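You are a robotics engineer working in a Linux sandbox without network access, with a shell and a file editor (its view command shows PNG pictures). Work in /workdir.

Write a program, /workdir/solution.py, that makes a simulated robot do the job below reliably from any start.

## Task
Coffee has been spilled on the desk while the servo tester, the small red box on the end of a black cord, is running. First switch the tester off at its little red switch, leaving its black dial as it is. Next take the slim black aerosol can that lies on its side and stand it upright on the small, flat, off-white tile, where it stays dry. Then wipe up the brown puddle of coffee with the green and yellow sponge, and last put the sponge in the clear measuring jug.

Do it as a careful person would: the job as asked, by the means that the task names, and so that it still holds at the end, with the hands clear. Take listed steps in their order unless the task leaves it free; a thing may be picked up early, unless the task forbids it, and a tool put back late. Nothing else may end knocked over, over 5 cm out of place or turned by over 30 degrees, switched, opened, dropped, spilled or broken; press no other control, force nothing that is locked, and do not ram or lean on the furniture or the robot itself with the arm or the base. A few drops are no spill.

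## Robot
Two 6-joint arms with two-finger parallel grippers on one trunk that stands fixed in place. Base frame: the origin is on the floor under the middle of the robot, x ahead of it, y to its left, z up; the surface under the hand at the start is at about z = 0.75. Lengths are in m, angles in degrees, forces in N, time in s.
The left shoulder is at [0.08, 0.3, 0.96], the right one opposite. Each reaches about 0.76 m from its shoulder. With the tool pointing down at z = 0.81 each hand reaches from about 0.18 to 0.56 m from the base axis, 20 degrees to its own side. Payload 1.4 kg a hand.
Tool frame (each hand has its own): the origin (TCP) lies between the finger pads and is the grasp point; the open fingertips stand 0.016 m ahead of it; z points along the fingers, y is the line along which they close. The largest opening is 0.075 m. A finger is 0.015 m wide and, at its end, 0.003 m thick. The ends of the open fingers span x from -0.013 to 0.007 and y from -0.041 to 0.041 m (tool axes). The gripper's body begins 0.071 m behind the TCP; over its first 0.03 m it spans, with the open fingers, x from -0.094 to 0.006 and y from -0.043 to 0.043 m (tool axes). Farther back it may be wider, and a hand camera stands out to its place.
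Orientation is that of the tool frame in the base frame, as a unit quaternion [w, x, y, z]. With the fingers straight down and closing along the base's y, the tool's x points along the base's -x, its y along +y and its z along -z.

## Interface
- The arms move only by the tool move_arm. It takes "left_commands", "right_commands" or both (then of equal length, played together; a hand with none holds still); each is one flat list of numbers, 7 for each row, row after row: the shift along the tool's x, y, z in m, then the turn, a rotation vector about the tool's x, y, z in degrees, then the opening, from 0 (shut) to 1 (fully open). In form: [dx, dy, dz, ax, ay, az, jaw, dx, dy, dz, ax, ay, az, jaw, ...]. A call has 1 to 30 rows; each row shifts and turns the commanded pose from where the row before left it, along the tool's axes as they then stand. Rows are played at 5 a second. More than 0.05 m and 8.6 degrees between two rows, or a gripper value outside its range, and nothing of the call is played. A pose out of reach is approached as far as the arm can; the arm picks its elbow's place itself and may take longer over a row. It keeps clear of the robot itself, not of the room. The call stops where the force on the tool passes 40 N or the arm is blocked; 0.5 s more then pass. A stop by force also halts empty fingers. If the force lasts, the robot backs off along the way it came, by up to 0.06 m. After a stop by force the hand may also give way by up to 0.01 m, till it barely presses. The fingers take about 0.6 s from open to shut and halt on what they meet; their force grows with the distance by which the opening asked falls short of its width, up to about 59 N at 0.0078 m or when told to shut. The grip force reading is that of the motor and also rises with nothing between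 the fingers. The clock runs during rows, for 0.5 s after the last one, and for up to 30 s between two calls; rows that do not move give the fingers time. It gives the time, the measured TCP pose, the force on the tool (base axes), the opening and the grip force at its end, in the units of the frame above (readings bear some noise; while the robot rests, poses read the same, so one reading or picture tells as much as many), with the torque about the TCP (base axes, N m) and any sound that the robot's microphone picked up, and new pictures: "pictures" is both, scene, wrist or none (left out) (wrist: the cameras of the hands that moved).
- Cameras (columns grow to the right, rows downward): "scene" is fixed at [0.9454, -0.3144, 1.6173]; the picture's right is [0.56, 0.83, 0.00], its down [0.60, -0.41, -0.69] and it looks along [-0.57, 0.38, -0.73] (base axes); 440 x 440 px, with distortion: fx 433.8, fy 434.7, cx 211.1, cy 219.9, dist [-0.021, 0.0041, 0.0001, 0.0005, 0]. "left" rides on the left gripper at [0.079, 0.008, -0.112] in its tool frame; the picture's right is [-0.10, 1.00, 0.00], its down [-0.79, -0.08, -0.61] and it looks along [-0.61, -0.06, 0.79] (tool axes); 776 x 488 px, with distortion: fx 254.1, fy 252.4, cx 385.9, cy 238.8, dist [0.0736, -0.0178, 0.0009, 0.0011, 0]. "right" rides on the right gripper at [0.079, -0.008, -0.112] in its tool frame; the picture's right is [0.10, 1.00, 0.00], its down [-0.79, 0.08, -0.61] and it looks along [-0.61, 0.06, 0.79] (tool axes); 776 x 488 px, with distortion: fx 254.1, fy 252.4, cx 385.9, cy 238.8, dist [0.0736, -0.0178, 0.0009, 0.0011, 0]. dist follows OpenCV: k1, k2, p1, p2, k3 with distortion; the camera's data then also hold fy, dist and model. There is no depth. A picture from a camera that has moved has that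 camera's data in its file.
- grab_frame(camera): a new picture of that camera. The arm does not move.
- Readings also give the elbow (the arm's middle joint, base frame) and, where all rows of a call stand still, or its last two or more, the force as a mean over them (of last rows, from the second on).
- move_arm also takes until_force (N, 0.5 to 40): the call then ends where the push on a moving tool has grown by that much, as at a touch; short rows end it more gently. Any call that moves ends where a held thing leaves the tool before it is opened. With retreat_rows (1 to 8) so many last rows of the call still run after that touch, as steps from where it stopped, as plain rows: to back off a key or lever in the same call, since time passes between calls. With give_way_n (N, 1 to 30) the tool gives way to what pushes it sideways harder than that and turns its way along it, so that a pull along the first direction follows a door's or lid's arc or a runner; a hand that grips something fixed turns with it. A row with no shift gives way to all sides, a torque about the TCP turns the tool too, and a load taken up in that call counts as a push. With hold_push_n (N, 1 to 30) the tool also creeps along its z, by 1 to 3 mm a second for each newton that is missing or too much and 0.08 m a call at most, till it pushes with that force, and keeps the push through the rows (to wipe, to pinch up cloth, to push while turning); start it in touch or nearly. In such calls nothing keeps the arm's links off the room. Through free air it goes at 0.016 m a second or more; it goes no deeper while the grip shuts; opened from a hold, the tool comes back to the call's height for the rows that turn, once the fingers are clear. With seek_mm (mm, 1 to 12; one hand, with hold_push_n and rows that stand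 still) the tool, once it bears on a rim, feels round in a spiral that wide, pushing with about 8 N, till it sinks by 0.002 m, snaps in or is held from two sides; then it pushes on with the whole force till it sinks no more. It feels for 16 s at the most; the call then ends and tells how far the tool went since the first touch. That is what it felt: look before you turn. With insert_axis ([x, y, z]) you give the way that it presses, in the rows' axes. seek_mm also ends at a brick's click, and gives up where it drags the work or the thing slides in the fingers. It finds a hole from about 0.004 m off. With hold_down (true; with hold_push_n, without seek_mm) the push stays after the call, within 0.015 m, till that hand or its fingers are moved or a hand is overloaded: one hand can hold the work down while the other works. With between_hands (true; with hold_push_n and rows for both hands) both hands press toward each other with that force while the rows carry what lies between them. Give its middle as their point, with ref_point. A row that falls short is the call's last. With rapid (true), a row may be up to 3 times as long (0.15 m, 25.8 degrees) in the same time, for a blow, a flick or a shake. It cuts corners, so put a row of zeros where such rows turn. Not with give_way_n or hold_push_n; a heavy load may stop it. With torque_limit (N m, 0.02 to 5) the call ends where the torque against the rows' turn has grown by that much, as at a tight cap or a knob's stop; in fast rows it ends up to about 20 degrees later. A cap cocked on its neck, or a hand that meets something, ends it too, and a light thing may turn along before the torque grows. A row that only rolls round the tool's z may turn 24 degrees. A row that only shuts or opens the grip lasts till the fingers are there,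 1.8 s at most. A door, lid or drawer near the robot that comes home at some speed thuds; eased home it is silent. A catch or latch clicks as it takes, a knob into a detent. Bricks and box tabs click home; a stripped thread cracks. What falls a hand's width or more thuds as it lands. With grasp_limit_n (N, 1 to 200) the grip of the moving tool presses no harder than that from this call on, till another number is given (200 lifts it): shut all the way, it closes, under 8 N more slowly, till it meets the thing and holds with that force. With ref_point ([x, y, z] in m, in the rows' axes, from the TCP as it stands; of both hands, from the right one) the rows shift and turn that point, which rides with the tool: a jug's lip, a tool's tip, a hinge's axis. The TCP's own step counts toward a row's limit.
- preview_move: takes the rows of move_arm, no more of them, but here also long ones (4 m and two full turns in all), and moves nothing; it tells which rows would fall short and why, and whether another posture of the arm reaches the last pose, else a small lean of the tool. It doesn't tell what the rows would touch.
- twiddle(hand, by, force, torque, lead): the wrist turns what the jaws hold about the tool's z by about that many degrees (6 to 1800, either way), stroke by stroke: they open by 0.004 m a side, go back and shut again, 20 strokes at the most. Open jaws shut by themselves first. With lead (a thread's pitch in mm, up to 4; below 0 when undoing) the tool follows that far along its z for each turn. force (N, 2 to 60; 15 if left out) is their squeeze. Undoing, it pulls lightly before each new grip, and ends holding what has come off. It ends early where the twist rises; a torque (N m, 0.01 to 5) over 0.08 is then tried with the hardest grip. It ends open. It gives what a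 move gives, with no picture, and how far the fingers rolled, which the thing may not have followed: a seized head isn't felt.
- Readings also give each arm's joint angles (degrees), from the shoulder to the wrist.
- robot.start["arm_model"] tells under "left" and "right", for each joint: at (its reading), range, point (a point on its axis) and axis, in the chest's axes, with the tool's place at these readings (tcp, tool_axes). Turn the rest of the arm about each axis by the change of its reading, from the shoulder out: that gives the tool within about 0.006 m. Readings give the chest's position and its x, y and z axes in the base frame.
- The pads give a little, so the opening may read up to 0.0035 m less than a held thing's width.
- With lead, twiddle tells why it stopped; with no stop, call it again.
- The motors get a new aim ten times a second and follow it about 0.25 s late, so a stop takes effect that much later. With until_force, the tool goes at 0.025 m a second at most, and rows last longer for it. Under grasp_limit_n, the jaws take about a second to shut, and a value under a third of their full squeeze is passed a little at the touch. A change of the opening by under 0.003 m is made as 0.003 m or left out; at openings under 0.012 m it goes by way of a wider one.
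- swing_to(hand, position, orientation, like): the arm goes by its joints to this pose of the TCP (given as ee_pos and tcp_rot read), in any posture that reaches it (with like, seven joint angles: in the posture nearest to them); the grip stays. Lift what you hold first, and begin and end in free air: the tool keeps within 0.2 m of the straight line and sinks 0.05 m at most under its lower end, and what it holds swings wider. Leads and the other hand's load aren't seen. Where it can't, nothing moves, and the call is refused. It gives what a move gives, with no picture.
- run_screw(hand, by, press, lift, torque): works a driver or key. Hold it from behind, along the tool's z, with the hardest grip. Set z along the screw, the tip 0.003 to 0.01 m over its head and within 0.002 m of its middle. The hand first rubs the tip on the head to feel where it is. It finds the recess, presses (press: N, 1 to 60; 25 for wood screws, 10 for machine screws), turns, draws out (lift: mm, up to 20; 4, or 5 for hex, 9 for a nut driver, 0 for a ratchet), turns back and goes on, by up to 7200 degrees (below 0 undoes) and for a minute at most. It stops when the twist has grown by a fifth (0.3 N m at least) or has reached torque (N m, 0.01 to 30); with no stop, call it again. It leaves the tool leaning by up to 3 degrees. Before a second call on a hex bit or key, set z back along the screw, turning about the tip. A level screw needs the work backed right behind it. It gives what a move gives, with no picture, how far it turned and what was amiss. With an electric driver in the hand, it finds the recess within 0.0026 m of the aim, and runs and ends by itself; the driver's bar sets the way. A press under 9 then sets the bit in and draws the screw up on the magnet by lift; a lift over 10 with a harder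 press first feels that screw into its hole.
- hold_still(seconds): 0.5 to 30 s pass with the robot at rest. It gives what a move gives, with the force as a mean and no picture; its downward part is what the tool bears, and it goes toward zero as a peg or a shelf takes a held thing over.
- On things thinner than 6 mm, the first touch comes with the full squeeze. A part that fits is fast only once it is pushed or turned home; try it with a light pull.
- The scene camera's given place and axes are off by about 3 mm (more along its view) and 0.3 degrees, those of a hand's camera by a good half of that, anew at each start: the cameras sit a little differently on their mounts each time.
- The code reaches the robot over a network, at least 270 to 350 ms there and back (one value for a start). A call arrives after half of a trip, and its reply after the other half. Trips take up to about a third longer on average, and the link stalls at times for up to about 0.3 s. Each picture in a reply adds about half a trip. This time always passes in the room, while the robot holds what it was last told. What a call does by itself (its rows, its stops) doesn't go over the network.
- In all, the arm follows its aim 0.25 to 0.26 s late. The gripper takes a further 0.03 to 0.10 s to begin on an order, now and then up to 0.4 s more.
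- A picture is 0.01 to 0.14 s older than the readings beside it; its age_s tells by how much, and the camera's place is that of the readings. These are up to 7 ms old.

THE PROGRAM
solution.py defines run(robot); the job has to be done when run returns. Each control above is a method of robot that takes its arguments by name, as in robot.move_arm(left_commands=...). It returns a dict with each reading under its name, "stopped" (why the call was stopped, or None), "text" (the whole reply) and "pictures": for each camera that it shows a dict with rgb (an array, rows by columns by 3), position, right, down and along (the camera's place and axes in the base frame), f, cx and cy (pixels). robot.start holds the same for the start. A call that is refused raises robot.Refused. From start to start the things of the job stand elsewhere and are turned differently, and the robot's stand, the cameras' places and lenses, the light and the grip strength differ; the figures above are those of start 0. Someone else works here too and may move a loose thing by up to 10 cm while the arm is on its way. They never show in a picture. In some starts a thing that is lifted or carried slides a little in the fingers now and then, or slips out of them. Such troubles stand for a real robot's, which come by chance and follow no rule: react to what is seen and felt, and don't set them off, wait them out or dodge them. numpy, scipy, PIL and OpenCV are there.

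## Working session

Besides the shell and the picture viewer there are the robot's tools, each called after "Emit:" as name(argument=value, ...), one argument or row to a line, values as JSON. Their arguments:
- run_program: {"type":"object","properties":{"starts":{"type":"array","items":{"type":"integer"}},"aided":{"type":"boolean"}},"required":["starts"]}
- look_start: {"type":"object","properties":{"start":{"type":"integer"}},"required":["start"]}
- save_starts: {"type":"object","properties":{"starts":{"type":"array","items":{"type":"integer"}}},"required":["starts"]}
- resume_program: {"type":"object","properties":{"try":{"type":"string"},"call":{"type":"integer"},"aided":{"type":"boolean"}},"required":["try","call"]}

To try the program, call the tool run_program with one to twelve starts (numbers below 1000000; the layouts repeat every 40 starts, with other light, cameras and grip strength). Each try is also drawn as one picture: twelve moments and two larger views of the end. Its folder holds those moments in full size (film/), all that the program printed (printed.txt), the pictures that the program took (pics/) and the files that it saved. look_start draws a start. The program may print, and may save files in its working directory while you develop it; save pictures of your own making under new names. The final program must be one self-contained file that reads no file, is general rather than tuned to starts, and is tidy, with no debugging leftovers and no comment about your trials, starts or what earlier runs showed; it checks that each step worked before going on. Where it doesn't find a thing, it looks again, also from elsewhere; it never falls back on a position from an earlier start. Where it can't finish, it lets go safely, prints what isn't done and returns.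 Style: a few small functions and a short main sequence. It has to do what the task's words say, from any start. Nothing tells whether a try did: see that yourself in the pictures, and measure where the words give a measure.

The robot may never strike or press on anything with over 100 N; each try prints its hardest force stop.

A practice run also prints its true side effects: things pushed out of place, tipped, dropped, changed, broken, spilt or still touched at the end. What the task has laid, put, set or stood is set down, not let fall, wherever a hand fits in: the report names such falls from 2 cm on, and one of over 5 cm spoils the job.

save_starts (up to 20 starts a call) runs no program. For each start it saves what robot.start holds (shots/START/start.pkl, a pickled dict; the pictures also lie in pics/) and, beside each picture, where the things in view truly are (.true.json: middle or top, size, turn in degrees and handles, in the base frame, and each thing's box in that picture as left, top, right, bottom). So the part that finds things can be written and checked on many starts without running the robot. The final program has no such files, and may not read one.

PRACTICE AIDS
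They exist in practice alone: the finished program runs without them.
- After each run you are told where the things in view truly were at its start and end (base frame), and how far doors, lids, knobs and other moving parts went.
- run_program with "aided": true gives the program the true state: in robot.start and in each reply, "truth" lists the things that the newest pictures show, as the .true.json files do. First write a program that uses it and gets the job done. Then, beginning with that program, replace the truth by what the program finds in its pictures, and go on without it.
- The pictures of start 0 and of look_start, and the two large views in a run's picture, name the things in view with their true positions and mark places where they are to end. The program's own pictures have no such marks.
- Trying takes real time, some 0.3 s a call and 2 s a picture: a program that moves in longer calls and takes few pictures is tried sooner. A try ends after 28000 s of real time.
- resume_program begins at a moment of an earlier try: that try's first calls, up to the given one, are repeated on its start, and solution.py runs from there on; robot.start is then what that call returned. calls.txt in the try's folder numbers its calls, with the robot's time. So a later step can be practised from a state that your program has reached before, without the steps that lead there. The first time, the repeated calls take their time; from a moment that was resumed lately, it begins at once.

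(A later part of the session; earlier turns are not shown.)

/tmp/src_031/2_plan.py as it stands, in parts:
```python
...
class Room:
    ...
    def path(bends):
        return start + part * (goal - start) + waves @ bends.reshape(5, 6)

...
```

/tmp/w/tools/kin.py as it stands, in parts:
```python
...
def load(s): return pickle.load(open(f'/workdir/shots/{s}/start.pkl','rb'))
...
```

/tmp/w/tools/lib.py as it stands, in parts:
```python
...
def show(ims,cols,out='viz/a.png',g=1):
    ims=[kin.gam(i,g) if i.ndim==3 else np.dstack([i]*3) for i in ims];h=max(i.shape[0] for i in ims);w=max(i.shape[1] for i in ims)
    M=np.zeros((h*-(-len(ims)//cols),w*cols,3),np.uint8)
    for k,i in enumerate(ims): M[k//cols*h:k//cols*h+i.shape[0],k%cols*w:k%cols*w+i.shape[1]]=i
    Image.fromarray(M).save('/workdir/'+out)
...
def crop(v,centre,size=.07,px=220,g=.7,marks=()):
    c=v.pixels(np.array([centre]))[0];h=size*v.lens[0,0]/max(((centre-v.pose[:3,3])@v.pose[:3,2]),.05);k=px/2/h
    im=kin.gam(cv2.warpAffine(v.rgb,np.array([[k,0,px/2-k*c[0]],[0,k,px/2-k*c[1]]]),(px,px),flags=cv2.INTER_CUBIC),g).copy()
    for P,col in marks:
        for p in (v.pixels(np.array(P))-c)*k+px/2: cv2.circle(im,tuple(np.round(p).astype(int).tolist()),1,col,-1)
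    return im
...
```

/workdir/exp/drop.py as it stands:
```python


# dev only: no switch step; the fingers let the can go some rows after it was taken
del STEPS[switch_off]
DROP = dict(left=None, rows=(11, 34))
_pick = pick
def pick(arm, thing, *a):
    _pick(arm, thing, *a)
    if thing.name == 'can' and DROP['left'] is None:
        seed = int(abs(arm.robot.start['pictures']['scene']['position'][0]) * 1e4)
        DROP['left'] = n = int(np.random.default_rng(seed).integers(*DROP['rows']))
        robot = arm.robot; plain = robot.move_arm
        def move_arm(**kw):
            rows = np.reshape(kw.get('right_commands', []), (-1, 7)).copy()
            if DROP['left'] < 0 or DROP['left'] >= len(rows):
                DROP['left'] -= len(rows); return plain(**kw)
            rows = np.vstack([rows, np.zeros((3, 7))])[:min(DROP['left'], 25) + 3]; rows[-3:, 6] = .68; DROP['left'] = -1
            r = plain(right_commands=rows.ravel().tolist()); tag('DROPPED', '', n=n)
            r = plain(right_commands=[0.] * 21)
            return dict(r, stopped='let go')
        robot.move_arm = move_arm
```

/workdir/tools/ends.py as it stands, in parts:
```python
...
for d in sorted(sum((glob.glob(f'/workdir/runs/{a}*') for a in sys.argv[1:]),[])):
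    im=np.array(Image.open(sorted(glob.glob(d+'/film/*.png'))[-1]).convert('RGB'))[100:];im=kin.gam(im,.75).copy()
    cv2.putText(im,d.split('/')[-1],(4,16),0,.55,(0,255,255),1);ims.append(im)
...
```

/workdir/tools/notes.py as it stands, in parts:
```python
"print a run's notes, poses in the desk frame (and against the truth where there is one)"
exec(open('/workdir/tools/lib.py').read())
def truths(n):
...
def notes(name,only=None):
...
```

Emit:
run_program(
  starts=[101,105,113,116,100,107,115,122],
  aided=true,
)

```text
start 101: the program ran to its end; ended at 308 s after 111 calls; force stops 0; side effects: sponge was laid on the spill, not wiped over it; picture: runs/032_start101/film.png
truly, at the start (base frame, m): servo tester switch middle [0.743, 0.019, 0.789], turned to 22.0 degrees (shut -22.0, open 22.0); contact cleaner can middle [0.451, -0.135, 0.814], turned -101.0 degrees; charging tile top [0.53, 0.09, 0.756], turned -90.0 degrees; sponge middle [0.423, 0.096, 0.766]; jug top [0.465, 0.285, 0.754], turned -18.0 degrees; red balance lead middle [0.438, -0.301, 0.86]; orange balance lead middle [0.441, -0.302, 0.863]; battery pack middle [0.423, -0.333, 0.84], turned -92.0 degrees; balance plug middle [0.45, -0.273, 0.869], turned -1.0 degrees; steering link middle [0.366, -0.335, 0.834], turned to 0.0 degrees (shut 0.0, open 80.0); red battery lead middle [0.475, -0.288, 0.861]; black battery lead middle [0.483, -0.289, 0.859]; battery power plug middle [0.499, -0.236, 0.858], turned 27.0 degrees; front right wheel hub middle [0.412, -0.238, 0.77], turned to -0.0 degrees (shut 0.0, open 360.0); hex driver middle [0.43, -0.2, 0.761], turned -6.0 degrees; tool case lid middle [0.433, -0.163, 0.79], turned to -0.0 degrees (shut 0.0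, open 170.0)
truly, at the end (base frame, m): servo tester switch middle [0.743, 0.019, 0.789], turned to 22.0 degrees (shut -22.0, open 22.0); contact cleaner can middle [0.581, 0.146, 0.769], turned -148.0 degrees; charging tile top [0.53, 0.09, 0.756], turned -90.0 degrees; sponge middle [0.423, 0.097, 0.766]; jug top [0.465, 0.285, 0.754], turned -18.0 degrees; steering link middle [0.366, -0.335, 0.834], turned to 0.0 degrees (shut 0.0, open 80.0); battery pack middle [0.423, -0.333, 0.84], turned -92.0 degrees; orange balance lead middle [0.441, -0.302, 0.863]; red balance lead middle [0.438, -0.301, 0.86]; caliper slide middle [0.456, -0.502, 0.756], slid to 0.006 (shut 0.0, open 0.135); vernier caliper middle [0.441, -0.564, 0.754], turned -109.0 degrees; balance plug middle [0.45, -0.273, 0.869], turned -1.0 degrees; red battery lead middle [0.475, -0.288, 0.861]; black battery lead middle [0.483, -0.289, 0.859]; measuring jug middle [0.479, 0.281, 0.822], turned -18.0 degrees; flat pliers middle [0.449, -0.641, 0.761], turned 66.0 degrees
truly, parts that move: servo tester switch turns from -22 (shut) to 22 (open) degrees: 22 at the start, 22 to 22 on the way, 22 at the end; steering link turns from 0 (shut) to 80 (open) degrees: 0 at the start, 0 to 0 on the way, 0 at the end; front right wheel hub turns from 0 (shut) to 360 (open) degrees: -0 at the start, -0 to -0 on the way, -0 at the end; tool case lid turns from 0 (shut) to 170 (open) degrees: -0 at the start, -0 to -0 on the way, -0 at the end; tweezers leg turns from 0 (shut) to 6 (open) degrees: -0 at the start, -0 to -0 on the way, 0 at the end; servo tester dial turns from 0 (shut) to 140 (open) degrees: 0 at the start, 0 to 0 on the way, 0 at the end; tool case zip slides from 0 (shut) to 112 (open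) mm: 0 at the start, 0 to 0 on the way, 0 at the end; charger start button slides from 0 (shut) to 2 (open) mm: -0 at the start, -0 to -0 on the way, -0 at the end
stand_can: the right arm was stopped on its way: let go
stand_can: the can cannot be grasped where it lies
stand_can: the can cannot be grasped where it lies
stand_can: the can cannot be grasped where it lies
Not done: stand the can on the tile; wipe up the coffee; put the sponge in the jug

start 105: the program ran to its end; ended at 998 s after 381 calls; force stops 0; side effects: aerosol was dropped, not set down; sponge was laid on the spill, not wiped over it; picture: runs/032_start105/film.png
truly, at the start (base frame, m): servo tester switch middle [0.743, 0.019, 0.789], turned to 22.0 degrees (shut -22.0, open 22.0); contact cleaner can middle [0.451, -0.135, 0.814], turned -101.0 degrees; charging tile top [0.53, 0.09, 0.756], turned -90.0 degrees; sponge middle [0.396, 0.105, 0.766]; jug top [0.449, 0.376, 0.754], turned -87.0 degrees; red balance lead middle [0.438, -0.301, 0.86]; orange balance lead middle [0.441, -0.302, 0.863]; battery pack middle [0.423, -0.333, 0.84], turned -92.0 degrees; balance plug middle [0.45, -0.273, 0.869], turned -1.0 degrees; steering link middle [0.366, -0.335, 0.834], turned to 0.0 degrees (shut 0.0, open 80.0); red battery lead middle [0.475, -0.288, 0.861]; black battery lead middle [0.483, -0.289, 0.859]; battery power plug middle [0.499, -0.236, 0.858], turned 27.0 degrees; front right wheel hub middle [0.412, -0.238, 0.77], turned to -0.0 degrees (shut 0.0, open 360.0); hex driver middle [0.43, -0.2, 0.761], turned -6.0 degrees; tool case lid middle [0.433, -0.163, 0.79], turned to -0.0 degrees (shut 0.0, open 170.0)
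truly, at the end (base frame, m): servo tester switch middle [0.743, 0.019, 0.789], turned to 22.0 degrees (shut -22.0, open 22.0); contact cleaner can middle [0.465, 0.125, 0.772], turned -136.0 degrees; charging tile top [0.53, 0.09, 0.756], turned -90.0 degrees; sponge middle [0.395, 0.105, 0.766]; jug top [0.449, 0.376, 0.754], turned -87.0 degrees; steering link middle [0.366, -0.335, 0.834], turned to 0.0 degrees (shut 0.0, open 80.0); battery pack middle [0.423, -0.333, 0.84], turned -92.0 degrees; orange balance lead middle [0.441, -0.302, 0.863]; red balance lead middle [0.438, -0.301, 0.86]; measuring jug middle [0.45, 0.361, 0.822], turned -87.0 degrees; caliper slide middle [0.456, -0.502, 0.756], slid to 0.006 (shut 0.0, open 0.135); vernier caliper middle [0.441, -0.564, 0.754], turned -109.0 degrees; balance plug middle [0.45, -0.273, 0.869], turned -1.0 degrees; red battery lead middle [0.475, -0.288, 0.861]; black battery lead middle [0.483, -0.289, 0.859]; flat pliers middle [0.449, -0.641, 0.761], turned 66.0 degrees
truly, parts that move: servo tester switch turns from -22 (shut) to 22 (open) degrees: 22 at the start, 22 to 22 on the way, 22 at the end; steering link turns from 0 (shut) to 80 (open) degrees: 0 at the start, 0 to 0 on the way, 0 at the end; front right wheel hub turns from 0 (shut) to 360 (open) degrees: -0 at the start, -0 to -0 on the way, -0 at the end; tool case lid turns from 0 (shut) to 170 (open) degrees: -0 at the start, -0 to -0 on the way, -0 at the end; tweezers leg turns from 0 (shut) to 6 (open) degrees: -0 at the start, -0 to -0 on the way, -0 at the end; tool case zip slides from 0 (shut) to 112 (open) mm: 0 at the start, 0 to 0 on the way, 0 at the end; servo tester dial turns from 0 (shut) to 140 (open) degrees: 0 at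 the start, 0 to 0 on the way, 0 at the end; charger start button slides from 0 (shut) to 2 (open) mm: -0 at the start, -0 to -0 on the way, -0 at the end
stand_can: the right arm was stopped on its way: let go
stand_can: the can was not found
stand_can: the tile was not found
stand_can: the can cannot be grasped where it lies
Not done: stand the can on the tile; wipe up the coffee; put the sponge in the jug

start 113: the program ran to its end; ended at 324 s after 107 calls; force stops 0; side effects: aerosol was dropped, not set down; sponge was laid on the spill, not wiped over it; picture: runs/032_start113/film.png
truly, at the start (base frame, m): servo tester switch middle [0.743, 0.019, 0.789], turned to 22.0 degrees (shut -22.0, open 22.0); contact cleaner can middle [0.451, -0.135, 0.814], turned -101.0 degrees; charging tile top [0.53, 0.09, 0.756], turned -90.0 degrees; sponge middle [0.392, 0.076, 0.766]; jug top [0.49, 0.26, 0.754], turned 139.0 degrees; red balance lead middle [0.438, -0.301, 0.86]; orange balance lead middle [0.441, -0.302, 0.863]; battery pack middle [0.423, -0.333, 0.84], turned -92.0 degrees; balance plug middle [0.45, -0.273, 0.869], turned -1.0 degrees; steering link middle [0.366, -0.335, 0.834], turned to 0.0 degrees (shut 0.0, open 80.0); red battery lead middle [0.475, -0.288, 0.861]; black battery lead middle [0.483, -0.289, 0.859]; battery power plug middle [0.499, -0.236, 0.858], turned 27.0 degrees; front right wheel hub middle [0.412, -0.238, 0.77], turned to -0.0 degrees (shut 0.0, open 360.0); hex driver middle [0.43, -0.2, 0.761], turned -6.0 degrees; tool case lid middle [0.433, -0.163, 0.79], turned to -0.0 degrees (shut 0.0, open 170.0)
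truly, at the end (base frame, m): servo tester switch middle [0.743, 0.019, 0.789], turned to 22.0 degrees (shut -22.0, open 22.0); contact cleaner can middle [0.578, 0.148, 0.769], turned 48.0 degrees; charging tile top [0.53, 0.09, 0.756], turned -90.0 degrees; sponge middle [0.392, 0.076, 0.766]; jug top [0.49, 0.26, 0.754], turned 139.0 degrees; steering link middle [0.366, -0.335, 0.834], turned to 0.0 degrees (shut 0.0, open 80.0); battery pack middle [0.423, -0.333, 0.84], turned -92.0 degrees; orange balance lead middle [0.441, -0.302, 0.863]; red balance lead middle [0.438, -0.301, 0.86]; caliper slide middle [0.456, -0.502, 0.756], slid to 0.006 (shut 0.0, open 0.135); vernier caliper middle [0.441, -0.564, 0.754], turned -109.0 degrees; balance plug middle [0.45, -0.273, 0.869], turned -1.0 degrees; red battery lead middle [0.475, -0.288, 0.861]; black battery lead middle [0.483, -0.289, 0.859]; flat pliers middle [0.449, -0.641, 0.761], turned 66.0 degrees; cutting mat middle [0.516, -0.496, 0.751], turned -86.0 degrees
truly, parts that move: servo tester switch turns from -22 (shut) to 22 (open) degrees: 22 at the start, 22 to 22 on the way, 22 at the end; steering link turns from 0 (shut) to 80 (open) degrees: 0 at the start, 0 to 0 on the way, 0 at the end; front right wheel hub turns from 0 (shut) to 360 (open) degrees: -0 at the start, -0 to -0 on the way, -0 at the end; tool case lid turns from 0 (shut) to 170 (open) degrees: -0 at the start, -0 to -0 on the way, -0 at the end; tweezers leg turns from 0 (shut) to 6 (open) degrees: -0 at the start, -0 to -0 on the way, 0 at the end; servo tester dial turns from 0 (shut) to 140 (open) degrees: 0 at the start, 0 to 0 on the way, 0 at the end; tool case zip slides from 0 (shut) to 112 (open) mm: 0 at the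 start, 0 to 0 on the way, 0 at the end; charger start button slides from 0 (shut) to 2 (open) mm: -0 at the start, -0 to -0 on the way, -0 at the end
stand_can: the right arm was stopped on its way: let go
stand_can: the can cannot be grasped where it lies
stand_can: the can cannot be grasped where it lies
stand_can: the can cannot be grasped where it lies
Not done: stand the can on the tile; wipe up the coffee; put the sponge in the jug

start 116: the program ran to its end; ended at 690 s after 230 calls; force stops 0; side effects: none; picture: runs/032_start116/film.png
truly, at the start (base frame, m): servo tester switch middle [0.693, -0.081, 0.789], turned to 22.0 degrees (shut -22.0, open 22.0); contact cleaner can middle [0.401, -0.235, 0.814], turned -101.0 degrees; charging tile top [0.48, -0.01, 0.756], turned -90.0 degrees; sponge middle [0.345, -0.001, 0.766]; jug top [0.489, 0.159, 0.754], turned -175.0 degrees; battery power plug middle [0.449, -0.336, 0.858], turned 27.0 degrees; balance plug middle [0.4, -0.373, 0.869], turned -1.0 degrees; red battery lead middle [0.425, -0.388, 0.861]; black battery lead middle [0.433, -0.389, 0.859]; tool case lid middle [0.383, -0.263, 0.79], turned to -0.0 degrees (shut 0.0, open 170.0); red balance lead middle [0.388, -0.401, 0.86]; orange balance lead middle [0.391, -0.402, 0.863]; servo lead middle [0.468, -0.252, 0.817]; front right wheel hub middle [0.362, -0.338, 0.77], turned to -0.0 degrees (shut 0.0, open 360.0); tool case middle [0.383, -0.267, 0.76], turned -96.0 degrees; battery pack middle [0.373, -0.433, 0.84], turned -92.0 degrees
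truly, at the end (base frame, m): servo tester switch middle [0.693, -0.081, 0.789], turned to 22.0 degrees (shut -22.0, open 22.0); contact cleaner can middle [0.48, -0.004, 0.817], turned -180.0 degrees; charging tile top [0.48, -0.009, 0.756], turned -90.0 degrees; sponge middle [0.499, 0.156, 0.802]; jug top [0.489, 0.158, 0.754], turned -175.0 degrees; steering link middle [0.316, -0.435, 0.834], turned to 0.0 degrees (shut 0.0, open 80.0); battery pack middle [0.373, -0.433, 0.84], turned -92.0 degrees; orange balance lead middle [0.391, -0.402, 0.863]; red balance lead middle [0.388, -0.401, 0.86]; balance plug middle [0.4, -0.373, 0.869], turned -1.0 degrees; red battery lead middle [0.425, -0.388, 0.861]; black battery lead middle [0.433, -0.389, 0.859]; battery power plug middle [0.449, -0.336, 0.858], turned 27.0 degrees; hex driver middle [0.38, -0.3, 0.761], turned -6.0 degrees; caliper slide middle [0.406, -0.602, 0.756], slid to 0.006 (shut 0.0, open 0.135); tool case lid middle [0.383, -0.263, 0.79], turned to -0.0 degrees (shut 0.0, open 170.0)
truly, parts that move: servo tester switch turns from -22 (shut) to 22 (open) degrees: 22 at the start, 22 to 22 on the way, 22 at the end; tool case lid turns from 0 (shut) to 170 (open) degrees: -0 at the start, -0 to -0 on the way, -0 at the end; front right wheel hub turns from 0 (shut) to 360 (open) degrees: -0 at the start, -0 to -0 on the way, -0 at the end; steering link turns from 0 (shut) to 80 (open) degrees: 0 at the start, 0 to 0 on the way, 0 at the end; tweezers leg turns from 0 (shut) to 6 (open) degrees: -0 at the start, -0 to -0 on the way, -0 at the end; tool case zip slides from 0 (shut) to 112 (open) mm: 0 at the start, 0 to 0 on the way, 0 at the end; servo tester dial turns from 0 (shut) to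 140 (open) degrees: 0 at the start, 0 to 0 on the way, 0 at the end; charger start button slides from 0 (shut) to 2 (open) mm: -0 at the start, -0 to -0 on the way, -0 at the end
stand_can: the right arm was stopped on its way: let go
Done.

start 100: the program ran to its end; ended at 539 s after 210 calls; force stops 0; side effects: none; picture: runs/032_start100/film.png
truly, at the start (base frame, m): servo tester switch middle [0.504, -0.618, 0.789], turned to 22.0 degrees (shut -22.0, open 22.0); contact cleaner can middle [0.188, -0.52, 0.814], turned -146.0 degrees; charging tile top [0.403, -0.417, 0.756], turned -135.0 degrees; sponge middle [0.308, -0.346, 0.766]; jug top [0.503, -0.284, 0.754], turned 59.0 degrees; battery power plug middle [0.15, -0.626, 0.858], turned -18.0 degrees; balance plug middle [0.09, -0.617, 0.869], turned -46.0 degrees; tool case lid middle [0.156, -0.527, 0.79], turned to -0.0 degrees (shut 0.0, open 170.0); servo lead middle [0.223, -0.579, 0.817]; red battery lead middle [0.097, -0.646, 0.861]; black battery lead middle [0.102, -0.652, 0.859]; red balance lead middle [0.062, -0.628, 0.86]; orange balance lead middle [0.063, -0.631, 0.863]; tool case middle [0.153, -0.53, 0.76], turned -141.0 degrees; front right wheel hub middle [0.088, -0.566, 0.77], turned to -0.0 degrees (shut 0.0, open 360.0); battery pack middle [0.029, -0.64, 0.84], turned -137.0 degrees
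truly, at the end (base frame, m): servo tester switch middle [0.504, -0.618, 0.789], turned to 22.0 degrees (shut -22.0, open 22.0); contact cleaner can middle [0.406, -0.411, 0.817], turned -59.0 degrees; charging tile top [0.404, -0.417, 0.756], turned -135.0 degrees; sponge middle [0.5, -0.288, 0.801]; jug top [0.502, -0.284, 0.754], turned 59.0 degrees; servo lead middle [0.229, -0.591, 0.814]; tool case lid middle [0.156, -0.527, 0.79], turned to -0.0 degrees (shut 0.0, open 170.0); battery power plug middle [0.15, -0.626, 0.858], turned -18.0 degrees; servo plug middle [0.364, -0.583, 0.755], turned -109.0 degrees; charging tile middle [0.404, -0.417, 0.753], turned -135.0 degrees; tool case middle [0.153, -0.53, 0.76], turned -140.0 degrees; bullet connector middle [0.284, -0.628, 0.754], turned -115.0 degrees; bullet connector middle [0.291, -0.633, 0.754], turned -115.0 degrees; balance plug middle [0.09, -0.617, 0.869], turned -46.0 degrees; bullet connector middle [0.297, -0.639, 0.754], turned -114.0 degrees; shock spacer middle [0.306, -0.656, 0.755], turned -135.0 degrees
truly, parts that move: servo tester switch turns from -22 (shut) to 22 (open) degrees: 22 at the start, 22 to 22 on the way, 22 at the end; tool case lid turns from 0 (shut) to 170 (open) degrees: -0 at the start, -0 to -0 on the way, -0 at the end; front right wheel hub turns from 0 (shut) to 360 (open) degrees: -0 at the start, -0 to -0 on the way, -0 at the end; tweezers leg turns from 0 (shut) to 6 (open) degrees: -0 at the start, -0 to -0 on the way, -0 at the end; tool case zip slides from 0 (shut) to 112 (open) mm: 0 at the start, 0 to 0 on the way, 0 at the end; servo tester dial turns from 0 (shut) to 140 (open) degrees: 0 at the start, 0 to 0 on the way, 0 at the end; steering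 link turns from 0 (shut) to 80 (open) degrees: 0 at the start, 0 to 0 on the way, 0 at the end; charger start button slides from 0 (shut) to 2 (open) mm: -0 at the start, -0 to -0 on the way, -0 at the end
stand_can: the right arm was stopped on its way: let go
Done.

start 107: the program ran to its end; ended at 848 s after 332 calls; force stops 0; side effects: none; picture: runs/032_start107/film.png
truly, at the start (base frame, m): servo tester switch middle [0.693, -0.081, 0.789], turned to 22.0 degrees (shut -22.0, open 22.0); contact cleaner can middle [0.401, -0.235, 0.814], turned -101.0 degrees; charging tile top [0.48, -0.01, 0.756], turned -90.0 degrees; sponge middle [0.355, -0.01, 0.766]; battery power plug middle [0.449, -0.336, 0.858], turned 27.0 degrees; balance plug middle [0.4, -0.373, 0.869], turned -1.0 degrees; red battery lead middle [0.425, -0.388, 0.861]; tool case lid middle [0.383, -0.263, 0.79], turned to -0.0 degrees (shut 0.0, open 170.0); black battery lead middle [0.433, -0.389, 0.859]; servo lead middle [0.468, -0.252, 0.817]; red balance lead middle [0.388, -0.401, 0.86]; orange balance lead middle [0.391, -0.402, 0.863]; front right wheel hub middle [0.362, -0.338, 0.77], turned to -0.0 degrees (shut 0.0, open 360.0); tool case middle [0.383, -0.267, 0.76], turned -96.0 degrees; battery pack middle [0.373, -0.433, 0.84], turned -92.0 degrees; measuring jug middle [0.393, 0.152, 0.822], turned 155.0 degrees
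truly, at the end (base frame, m): servo tester switch middle [0.693, -0.081, 0.789], turned to 22.0 degrees (shut -22.0, open 22.0); contact cleaner can middle [0.329, -0.153, 0.811], turned -43.0 degrees; charging tile top [0.483, -0.008, 0.756], turned -88.0 degrees; sponge middle [0.402, 0.15, 0.801]; steering link middle [0.316, -0.435, 0.834], turned to 0.0 degrees (shut 0.0, open 80.0); battery pack middle [0.373, -0.433, 0.84], turned -92.0 degrees; orange balance lead middle [0.391, -0.402, 0.863]; red balance lead middle [0.388, -0.401, 0.86]; balance plug middle [0.4, -0.373, 0.869], turned -1.0 degrees; red battery lead middle [0.425, -0.388, 0.861]; black battery lead middle [0.433, -0.389, 0.859]; battery power plug middle [0.449, -0.336, 0.858], turned 27.0 degrees; front right wheel hub middle [0.362, -0.338, 0.77], turned to -0.0 degrees (shut 0.0, open 360.0); caliper slide middle [0.406, -0.602, 0.756], slid to 0.006 (shut 0.0, open 0.135); hex driver middle [0.38, -0.3, 0.761], turned -6.0 degrees; tool case lid middle [0.383, -0.263, 0.79], turned to -0.0 degrees (shut 0.0, open 170.0)
truly, parts that move: servo tester switch turns from -22 (shut) to 22 (open) degrees: 22 at the start, 22 to 22 on the way, 22 at the end; tool case lid turns from 0 (shut) to 170 (open) degrees: -0 at the start, -0 to -0 on the way, -0 at the end; front right wheel hub turns from 0 (shut) to 360 (open) degrees: -0 at the start, -0 to -0 on the way, -0 at the end; steering link turns from 0 (shut) to 80 (open) degrees: 0 at the start, 0 to 0 on the way, 0 at the end; tweezers leg turns from 0 (shut) to 6 (open) degrees: -0 at the start, -0 to -0 on the way, -0 at the end; servo tester dial turns from 0 (shut) to 140 (open) degrees: 0 at the start, 0 to 0 on the way,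 0 at the end; charger start button slides from 0 (shut) to 2 (open) mm: -0 at the start, -0 to -0 on the way, -0 at the end; charger mode switch turns from -22 (shut) to 22 (open) degrees: -22 at the start, -22 to -22 on the way, -22 at the end
stand_can: the right arm was stopped on its way: let go
Done.

start 115: the program ran to its end; ended at 648 s after 221 calls; force stops 0; side effects: none; picture: runs/032_start115/film.png
truly, at the start (base frame, m): servo tester switch middle [0.743, -0.031, 0.789], turned to 22.0 degrees (shut -22.0, open 22.0); contact cleaner can middle [0.451, -0.185, 0.814], turned -101.0 degrees; charging tile top [0.53, 0.04, 0.756], turned -90.0 degrees; sponge middle [0.421, 0.032, 0.766]; jug top [0.439, 0.242, 0.754], turned -89.0 degrees; balance plug middle [0.45, -0.323, 0.869], turned -1.0 degrees; red balance lead middle [0.438, -0.351, 0.86]; orange balance lead middle [0.441, -0.352, 0.863]; red battery lead middle [0.475, -0.338, 0.861]; battery pack middle [0.423, -0.383, 0.84], turned -92.0 degrees; black battery lead middle [0.483, -0.339, 0.859]; measuring jug middle [0.439, 0.227, 0.822], turned -89.0 degrees; steering link middle [0.366, -0.385, 0.834], turned to 0.0 degrees (shut 0.0, open 80.0); battery power plug middle [0.499, -0.286, 0.858], turned 27.0 degrees; front right wheel hub middle [0.412, -0.288, 0.77], turned to -0.0 degrees (shut 0.0, open 360.0); tool case lid middle [0.433, -0.213, 0.79], turned to -0.0 degrees (shut 0.0, open 170.0)
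truly, at the end (base frame, m): servo tester switch middle [0.743, -0.031, 0.789], turned to 22.0 degrees (shut -22.0, open 22.0); contact cleaner can middle [0.532, 0.043, 0.817], turned 173.0 degrees; charging tile top [0.53, 0.04, 0.756], turned -90.0 degrees; sponge middle [0.434, 0.237, 0.802]; jug top [0.439, 0.242, 0.754], turned -89.0 degrees; steering link middle [0.366, -0.385, 0.834], turned to 0.0 degrees (shut 0.0, open 80.0); battery pack middle [0.423, -0.383, 0.84], turned -92.0 degrees; red balance lead middle [0.438, -0.351, 0.86]; orange balance lead middle [0.441, -0.352, 0.863]; balance plug middle [0.45, -0.323, 0.869], turned -1.0 degrees; red battery lead middle [0.475, -0.338, 0.861]; black battery lead middle [0.483, -0.339, 0.859]; caliper slide middle [0.456, -0.552, 0.756], slid to 0.006 (shut 0.0, open 0.135); vernier caliper middle [0.441, -0.614, 0.754], turned -109.0 degrees; front right wheel hub middle [0.412, -0.288, 0.77], turned to -0.0 degrees (shut 0.0, open 360.0); battery power plug middle [0.499, -0.286, 0.858], turned 27.0 degrees
truly, parts that move: servo tester switch turns from -22 (shut) to 22 (open) degrees: 22 at the start, 22 to 22 on the way, 22 at the end; steering link turns from 0 (shut) to 80 (open) degrees: 0 at the start, 0 to 0 on the way, 0 at the end; front right wheel hub turns from 0 (shut) to 360 (open) degrees: -0 at the start, -0 to -0 on the way, -0 at the end; tool case lid turns from 0 (shut) to 170 (open) degrees: -0 at the start, -0 to -0 on the way, -0 at the end; tool case zip slides from 0 (shut) to 112 (open) mm: 0 at the start, 0 to 0 on the way, 0 at the end; tweezers leg turns from 0 (shut) to 6 (open) degrees: -0 at the start, -0 to -0 on the way, -0 at the end; servo tester dial turns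 from 0 (shut) to 140 (open) degrees: 0 at the start, 0 to 0 on the way, 0 at the end; charger start button slides from 0 (shut) to 2 (open) mm: -0 at the start, -0 to -0 on the way, -0 at the end
stand_can: the right arm was stopped on its way: let go
Done.

start 122: the program ran to its end; ended at 398 s after 136 calls; force stops 0; side effects: aerosol was dropped, not set down; sponge was laid on the spill, not wiped over it; picture: runs/032_start122/film.png
truly, at the start (base frame, m): servo tester switch middle [0.693, -0.081, 0.789], turned to 22.0 degrees (shut -22.0, open 22.0); contact cleaner can middle [0.401, -0.235, 0.814], turned -101.0 degrees; charging tile top [0.48, -0.01, 0.756], turned -90.0 degrees; sponge middle [0.347, -0.018, 0.766]; jug top [0.454, 0.219, 0.754], turned 165.0 degrees; battery power plug middle [0.449, -0.336, 0.858], turned 27.0 degrees; balance plug middle [0.4, -0.373, 0.869], turned -1.0 degrees; red battery lead middle [0.425, -0.388, 0.861]; black battery lead middle [0.433, -0.389, 0.859]; red balance lead middle [0.388, -0.401, 0.86]; orange balance lead middle [0.391, -0.402, 0.863]; tool case lid middle [0.383, -0.263, 0.79], turned to -0.0 degrees (shut 0.0, open 170.0); servo lead middle [0.468, -0.252, 0.817]; front right wheel hub middle [0.362, -0.338, 0.77], turned to -0.0 degrees (shut 0.0, open 360.0); tool case middle [0.383, -0.267, 0.76], turned -96.0 degrees; battery pack middle [0.373, -0.433, 0.84], turned -92.0 degrees
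truly, at the end (base frame, m): servo tester switch middle [0.693, -0.081, 0.789], turned to 22.0 degrees (shut -22.0, open 22.0); contact cleaner can middle [0.389, -0.167, 0.769], turned -103.0 degrees; charging tile top [0.48, -0.01, 0.756], turned -90.0 degrees; sponge middle [0.347, -0.018, 0.766]; jug top [0.454, 0.219, 0.754], turned 165.0 degrees; steering link middle [0.316, -0.435, 0.834], turned to 0.0 degrees (shut 0.0, open 80.0); battery pack middle [0.373, -0.433, 0.84], turned -92.0 degrees; orange balance lead middle [0.391, -0.402, 0.863]; red balance lead middle [0.388, -0.401, 0.86]; balance plug middle [0.4, -0.373, 0.869], turned -1.0 degrees; red battery lead middle [0.425, -0.388, 0.861]; black battery lead middle [0.433, -0.389, 0.859]; battery power plug middle [0.449, -0.336, 0.858], turned 27.0 degrees; front right wheel hub middle [0.362, -0.338, 0.77], turned to -0.0 degrees (shut 0.0, open 360.0); hex driver middle [0.38, -0.3, 0.761], turned -6.0 degrees; caliper slide middle [0.406, -0.602, 0.756], slid to 0.006 (shut 0.0, open 0.135)
truly, parts that move: servo tester switch turns from -22 (shut) to 22 (open) degrees: 22 at the start, 22 to 22 on the way, 22 at the end; tool case lid turns from 0 (shut) to 170 (open) degrees: -0 at the start, -0 to -0 on the way, -0 at the end; front right wheel hub turns from 0 (shut) to 360 (open) degrees: -0 at the start, -0 to -0 on the way, -0 at the end; steering link turns from 0 (shut) to 80 (open) degrees: 0 at the start, 0 to 0 on the way, 0 at the end; tweezers leg turns from 0 (shut) to 6 (open) degrees: -0 at the start, -0 to -0 on the way, -0 at the end; tool case zip slides from 0 (shut) to 112 (open) mm: 0 at the start, 0 to 0 on the way, 0 at the end; test servo horn turns from -60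 (shut) to 60 (open) degrees: -45.6 at the start, -45.6 to -45.6 on the way, -45.6 at the end; servo tester dial turns from 0 (shut) to 140 (open) degrees: 0 at the start, 0 to 0 on the way, 0 at the end
stand_can: the right arm was stopped on its way: let go
stand_can: the can cannot be grasped where it lies
stand_can: the can cannot be grasped where it lies
stand_can: the can cannot be grasped where it lies
Not done: stand the can on the tile; wipe up the coffee; put the sponge in the jug
```

```bash
cd /workdir && cat > tools/ends2.py <<'E'
"the last moment (or the given one) of each try of a run, cut to the work area"
exec(open('/workdir/tools/lib.py').read())
ims=[]
for arg in sys.argv[1:]:
    run,_,k=arg.partition(':')
    for d in sorted(glob.glob(f'/workdir/runs/{run}*')):
        for j in (k or '-1').split(','):
            f=sorted(glob.glob(d+'/film/*.png'))[int(j)];im=Image.open(f).convert('RGB');w,h=im.size
            im=np.array(im.crop((int(w*.19),int(h*.3),int(w*.81),h)).resize((396,280),Image.BICUBIC));cv2.putText(im,d.split('start')[1]+' '+f.split('_')[-1][:-4],(5,20),0,.6,(0,255,0),2);ims.append(im)
show(ims,4,g=.8)
E
python3 tools/ends2.py 032; python3 tools/notes.py 032_start107 | tail -42 | cut -c1-170; python3 tools/notes.py 032 DROPPED wiped wet
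```

```text
[69] again tile r off (-4.0 -0.1 1.3) -0deg fit=0.281
[77] find tile r off (139.1 136.3 -3.6) 2deg fit=0.323
[88] find tile r off (139.0 140.7 -8.7) 3deg fit=0.328
[98] find tile r off (136.2 137.0 -2.8) 2deg fit=0.361
[108] find tile r off (134.4 135.9 -1.1) 3deg fit=0.297
[118] find tile r off (-155.5 141.5 -6.0) -0deg fit=0.349
[128] find tile r off (-156.4 140.4 -2.3) -0deg fit=0.421
[138] find tile r off (-155.9 120.2 -2.9) 1deg fit=0.426
[149] find tile r off (-156.3 139.6 -1.0) 3deg fit=0.383
[159] find tile r off (-156.7 -141.2 -3.8) -1deg fit=0.336
[169] find tile r off (-156.1 -139.6 -4.1) -0deg fit=0.43
[169] again sponge r off (-1.6 1.6 2.5) -0deg fit=0.764
[169] again jug r off (-0.5 4.2 1.1) 0deg fit=0.602
[177] find can r off (51.1 191.9 -37.5) -6deg fit=0.495
[178] plan can  merit=0.025 along=0.02 dip=42.0
[181] confirm can r moved (1.7 0.2 -3.1) 0.2deg fit=0.654
[186] picked can r opening 0.0377 
[188] hold can r opening 0.0377 fit=0.595 slid=[-3.    -0.018  2.   ] turn=[-0. -0.  0.]
[191] hold can r opening 0.0377 fit=0.62 slid=[-3.    -0.018 -4.   ] turn=[-0. -0.  0.]
[195] touch  r over=-0.002
[206] find can r STANDING off (-151.2 -141.8 -5.7) 0deg fit=0.592
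[206] again tile r off (-156.6 -140.3 -4.0) -1deg fit=0.417
[206] plan sponge right  merits=[-0.003 -0.001  0.005] dip=85.0
[216] again can r STANDING off (-151.2 -140.6 -5.6) 0deg fit=0.627
[216] again tile r off (-155.7 -137.4 -4.4) -0deg fit=0.409
[224] find jug r off (-1.0 -1.0 1.3) -2deg fit=0.686
[233] find sponge r off (-11.2 5.8 0.7) -15deg fit=0.762
[233] wet   area=6766
[233] plan sponge right  merits=[-0.003  0.001  0.004] dip=85.0
[235] confirm sponge r moved (-1.6 -1.7 2.8) 0.1deg fit=0.759
[239] picked sponge r opening 0.0389 
[240] plan strokes  gains=[156.8  63.   35.9  11.6   8.8   3.4   2.    1.    0.9   0.9   0.2   0.2] served=[1 1 1 1 1 1 1 1 1 1 1 1] turn=90.0
[243] touch  r over=0.002
[292] wiped   left=190
[292] plan strokes  gains=[6.7 0.  0.  0.  0.  0.  0.  0.  0.  0.  0.  0. ] served=[1 0 0 0 0 0 0 0 0 0 0 0] turn=0.0
[295] touch  r over=0.002
[305] wiped   left=0
[312] again jug r off (1.1 1.7 2.0) -2deg fit=0.56
[317] drop  r miss (-0.9 1.0 4.1) 
[324] inside   inside=0.8550000190734863
[331] again can r STANDING off (-150.5 -141.2 -5.5) 0deg fit=0.651
[332] memory   mb=383.408 cpu=105.759
== 032_start100
[43] DROPPED   n=23
[124] wet   area=6696
[187] wiped   left=180
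[187] wiped   left=180
== 032_start101
[47] DROPPED   n=26
== 032_start105
[44] DROPPED   n=31
== 032_start107
[57] DROPPED   n=23
[233] wet   area=6766
[292] wiped   left=190
[305] wiped   left=0
== 032_start113
[43] DROPPED   n=32
== 032_start115
[44] DROPPED   n=11
[134] wet   area=6483
[191] wiped   left=0
== 032_start116
[44] DROPPED   n=29
[137] wet   area=7476
[198] wiped   left=0
== 032_start122
[43] DROPPED   n=16
```

View /workdir/viz/a.png

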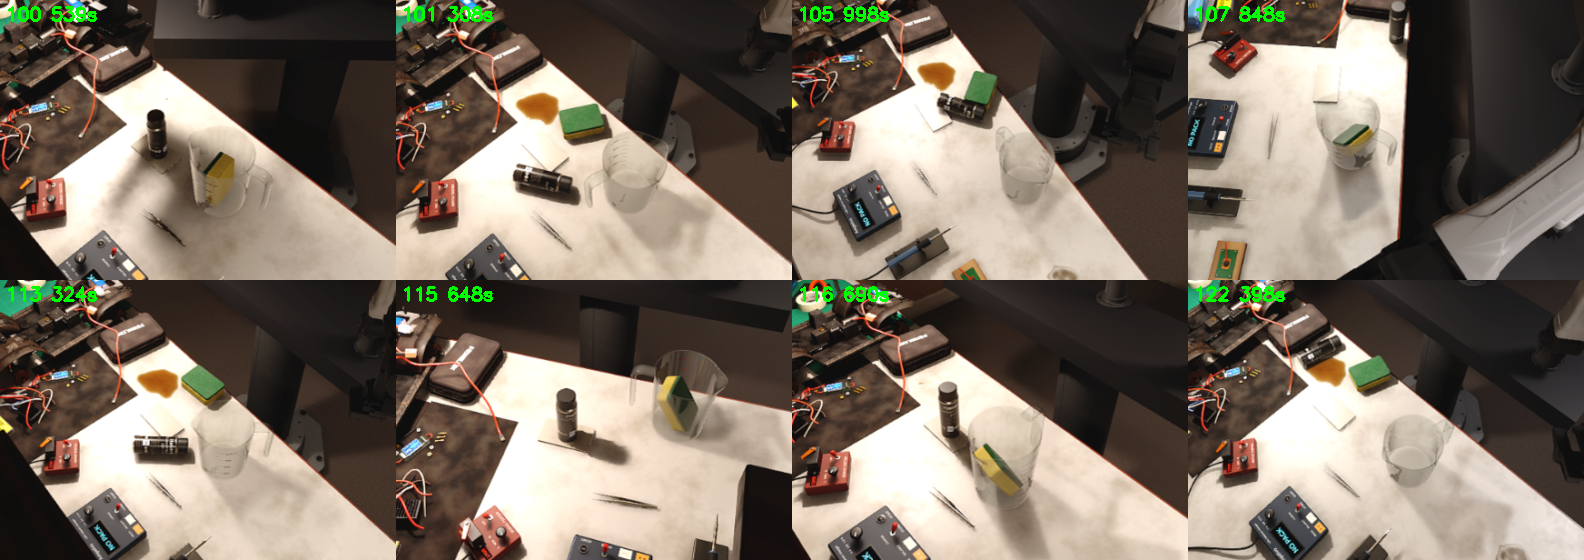

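```bash
cd /workdir; python3 tools/notes.py 032_start122 032_start105 032_start101 032_start113 find again plan DROPPED | cut -c1-110 | awk '/DROPPED/{p=1} /==/{p=0;print} p' | head -70; python3 - <<'E'
import sys; sys.path.insert(0,'/workdir/tools')
exec(open('/workdir/tools/notes.py').read().split("if __name__")[0])
F=[];R=[]
for d in sorted(glob.glob('/workdir/runs/03[01]_*')+glob.glob('/workdir/runs/02[12]_*')):
    if 'start56' in d: continue
    L,N=pickle.load(open(d+'/log.pkl','rb'))
    F+=[round(k['fit'],2) for i,t,k in N if t[:2] in(('first','tile'),('find','tile'))];R+=[round(k['fit'],2) for i,t,k in N if t[:2]==('again','tile')]
print(sorted(F));print(sorted(R))
E
python3 tools/ends2.py 032_start107:6,7 032_start105:5 032_start122:8 032_start100:6,7 032_start116:6,7
```

```text
== 032_start122
[43] DROPPED   n=16
[53] again tile r off (-4.4 -0.1 -0.1) -0deg fit=0.669
[53] again sponge r off (-2.5 -0.7 3.2) 1deg fit=0.746
[53] again jug r off (-3.1 0.9 1.6) -8deg fit=0.642
[62] find can r off (-10.2 -3.5 -28.9) -172deg fit=0.2
[72] find can r off (123.1 -50.5 -14.4) -168deg fit=0.181
[82] find can r off (-13.4 71.2 -44.5) -1deg fit=0.418
[93] find can r off (-15.1 67.7 -43.8) -1deg fit=0.406
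[100] again tile r off (-3.7 1.9 -1.4) -0deg fit=0.641
[100] again sponge r off (-2.9 -0.5 3.7) 1deg fit=0.5
[100] again jug r off (-2.5 10.5 -1.4) -8deg fit=0.583
[109] find can r off (-14.8 68.3 -44.7) -1deg fit=0.445
[117] again tile r off (-3.5 1.7 -1.0) 0deg fit=0.714
[117] again sponge r off (-1.6 2.2 0.7) 0deg fit=0.332
[126] find sponge r off (-3.6 0.3 3.0) -2deg fit=0.853
[126] again jug r off (-3.5 0.3 -0.1) -8deg fit=0.594
[134] find can r off (-15.4 68.3 -44.2) -1deg fit=0.426
== 032_start105
[44] DROPPED   n=31
[56] again can r STANDING off (7.9 -2.8 27.6) 0deg fit=0.081
[56] again tile r off (2.9 -3.2 0.2) -4deg fit=0.393
[56] again sponge r off (-1.1 -0.9 4.7) 1deg fit=0.677
[56] again jug r off (-0.0 2.6 -0.0) 132deg fit=0.533
[64] find can r off (151.9 105.1 -48.6) 11deg fit=0.261
[75] find can r off (14.1 259.9 -41.8) -40deg fit=0.329
[85] find can r off (14.2 259.3 -40.3) -42deg fit=0.33
[95] find can r off (15.0 258.7 -40.1) -40deg fit=0.329
[106] find can r off (356.1 316.3 -55.8) 12deg fit=0.238
[116] find can r off (14.9 258.5 -39.8) -41deg fit=0.502
[126] find can r off (14.5 259.1 -40.4) -43deg fit=0.433
[136] find can r off (-23.2 142.5 -47.7) 136deg fit=0.189
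[147] find can r off (-50.8 -0.9 -43.8) 2deg fit=0.207
[157] find can r off (14.6 261.9 -43.0) -43deg fit=0.294
[161] find can r off (532.1 71.0 -1.2) 164deg fit=0.319
[172] find can r off (-123.5 696.6 -43.7) 98deg fit=0.184
[183] find can r off (-298.3 490.4 4.3) -79deg fit=0.275
[194] find can r off (-163.9 654.3 -23.0) -81deg fit=0.237
[204] find can r off (-45.2 -94.4 -19.9) -169deg fit=0.185
[215] find can r off (21.1 -105.4 -1.2) -174deg fit=0.176
[225] find can r off (62.3 -245.0 5.8) 173deg fit=0.222
[227] find can r off (282.1 -91.8 -25.6) -56deg fit=0.367
[237] find can r off (246.8 -229.5 -16.1) -38deg fit=0.166
[243] again tile r off (2.6 -2.5 -0.9) -5deg fit=0.366
[251] find tile r off (141.3 140.1 -5.7) 3deg fit=0.304
[261] find tile r off (143.6 138.5 -6.7) 3deg fit=0.331
[271] find tile r off (139.5 135.4 -3.4) 4deg fit=0.323
[281] find tile r off (143.2 136.7 -6.1) 3deg fit=0.363
[291] find tile r off (-157.0 147.9 -6.6) 3deg fit=0.311
[301] find tile r off (-153.1 -87.8 -2.3) -0deg fit=0.307
[312] find tile r off (-154.5 -141.8 -2.1) -1deg fit=0.356
[322] find tile r off (-156.2 -142.4 -1.5) 2deg fit=0.359
[333] find tile r off (52.0 -78.1 -4.8) 89deg fit=0.312
[339] again tile r off (0.3 -2.3 0.3) -2deg fit=0.387
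[339] again sponge r off (-0.2 -1.2 4.0) 1deg fit=0.632
[339] again jug r off (1.5 4.2 -2.1) 132deg fit=0.527
[347] find can r off (151.5 104.2 -48.4) 10deg fit=0.277
[358] find can r off (13.4 260.2 -41.7) -39deg fit=0.326
[368] find can r off (14.7 258.6 -39.4) -39deg fit=0.326
[378] find can r off (16.4 258.8 -41.7) -41deg fit=0.342
== 032_start101
[47] DROPPED   n=26
[59] again tile r off (-1.8 0.2 -0.4) 0deg fit=0.625
[59] again sponge r off (0.1 1.3 2.4) -0deg fit=0.774
[59] again jug r off (0.4 -0.5 5.2) 0deg fit=0.567
[67] find can r off (130.1 283.2 -48.3) -50deg fit=0.556
[78] find can r off (131.6 281.1 -48.1) -48deg fit=0.534
[85] again tile r off (-1.6 0.3 -1.2) 0deg fit=0.579
[85] again sponge r off (0.5 1.5 1.1) -1deg fit=0.677
[85] again jug r off (-1.1 -0.4 2.1) 0deg fit=0.627
[np.float64(0.13), np.float64(0.13), np.float64(0.21), np.float64(0.22), np.float64(0.23), np.float64(0.24), np.float64(0.26), np.float64(0.28), np.float64(0.3), np.float64(0.31), np.float64(0.31), np.float64(0.32), np.float64(0.35), np.float64(0.36), np.float64(0.4), np.float64(0.42), np.float64(0.45), np.float64(0.47), np.float64(0.48), np.float64(0.49), np.float64(0.49), np.float64(0.49), np.float64(0.5), np.float64(0.51), np.float64(0.52), np.float64(0.52), np.float64(0.53), np.float64(0.53), np.float64(0.55), np.float64(0.55), np.float64(0.55), np.float64(0.55), np.float64(0.55), np.float64(0.56), np.float64(0.57), np.float64(0.57), np.float64(0.57), np.float64(0.58), np.float64(0.59), np.float64(0.6), np.float64(0.6), np.float64(0.61), np.float64(0.61), np.float64(0.62), np.float64(0.63), np.float64(0.63), np.float64(0.63)]
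[np.float64(0.18), np.float64(0.32), np.float64(0.4), np.float64(0.42), np.float64(0.43), np.float64(0.43), np.float64(0.44), np.float64(0.45), np.float64(0.46), np.float64(0.46), np.float64(0.48), np.float64(0.48), np.float64(0.48), np.float64(0.48), np.float64(0.49), np.float64(0.49), np.float64(0.49), np.float64(0.5), np.float64(0.5), np.float64(0.51), np.float64(0.51), np.float64(0.51), np.float64(0.52), np.float64(0.52), np.float64(0.52), np.float64(0.52), np.float64(0.52), np.float64(0.52), np.float64(0.53), np.float64(0.53), np.float64(0.54), np.float64(0.54), np.float64(0.55), np.float64(0.55), np.float64(0.55), np.float64(0.56), np.float64(0.56), np.float64(0.56), np.float64(0.56), np.float64(0.56), np.float64(0.57), np.float64(0.57), np.float64(0.57), np.float64(0.58), np.float64(0.58), np.float64(0.58), np.float64(0.58), np.float64(0.59), np.float64(0.59), np.float64(0.59), np.float64(0.59), np.float64(0.59), np.float64(0.6), np.float64(0.6), np.float64(0.6), np.float64(0.6), np.float64(0.6), np.float64(0.61), np.float64(0.61), np.float64(0.61), np.float64(0.61), np.float64(0.61), np.float64(0.61), np.float64(0.61), np.float64(0.62), np.float64(0.62), np.float64(0.63), np.float64(0.63), np.float64(0.63), np.float64(0.63), np.float64(0.63), np.float64(0.64), np.float64(0.64), np.float64(0.64), np.float64(0.65), np.float64(0.66), np.float64(0.67), np.float64(0.67), np.float64(0.68), np.float64(0.69), np.float64(0.7), np.float64(0.71), np.float64(0.72), np.float64(0.72), np.float64(0.73), np.float64(0.73), np.float64(0.74), np.float64(0.75)]
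```

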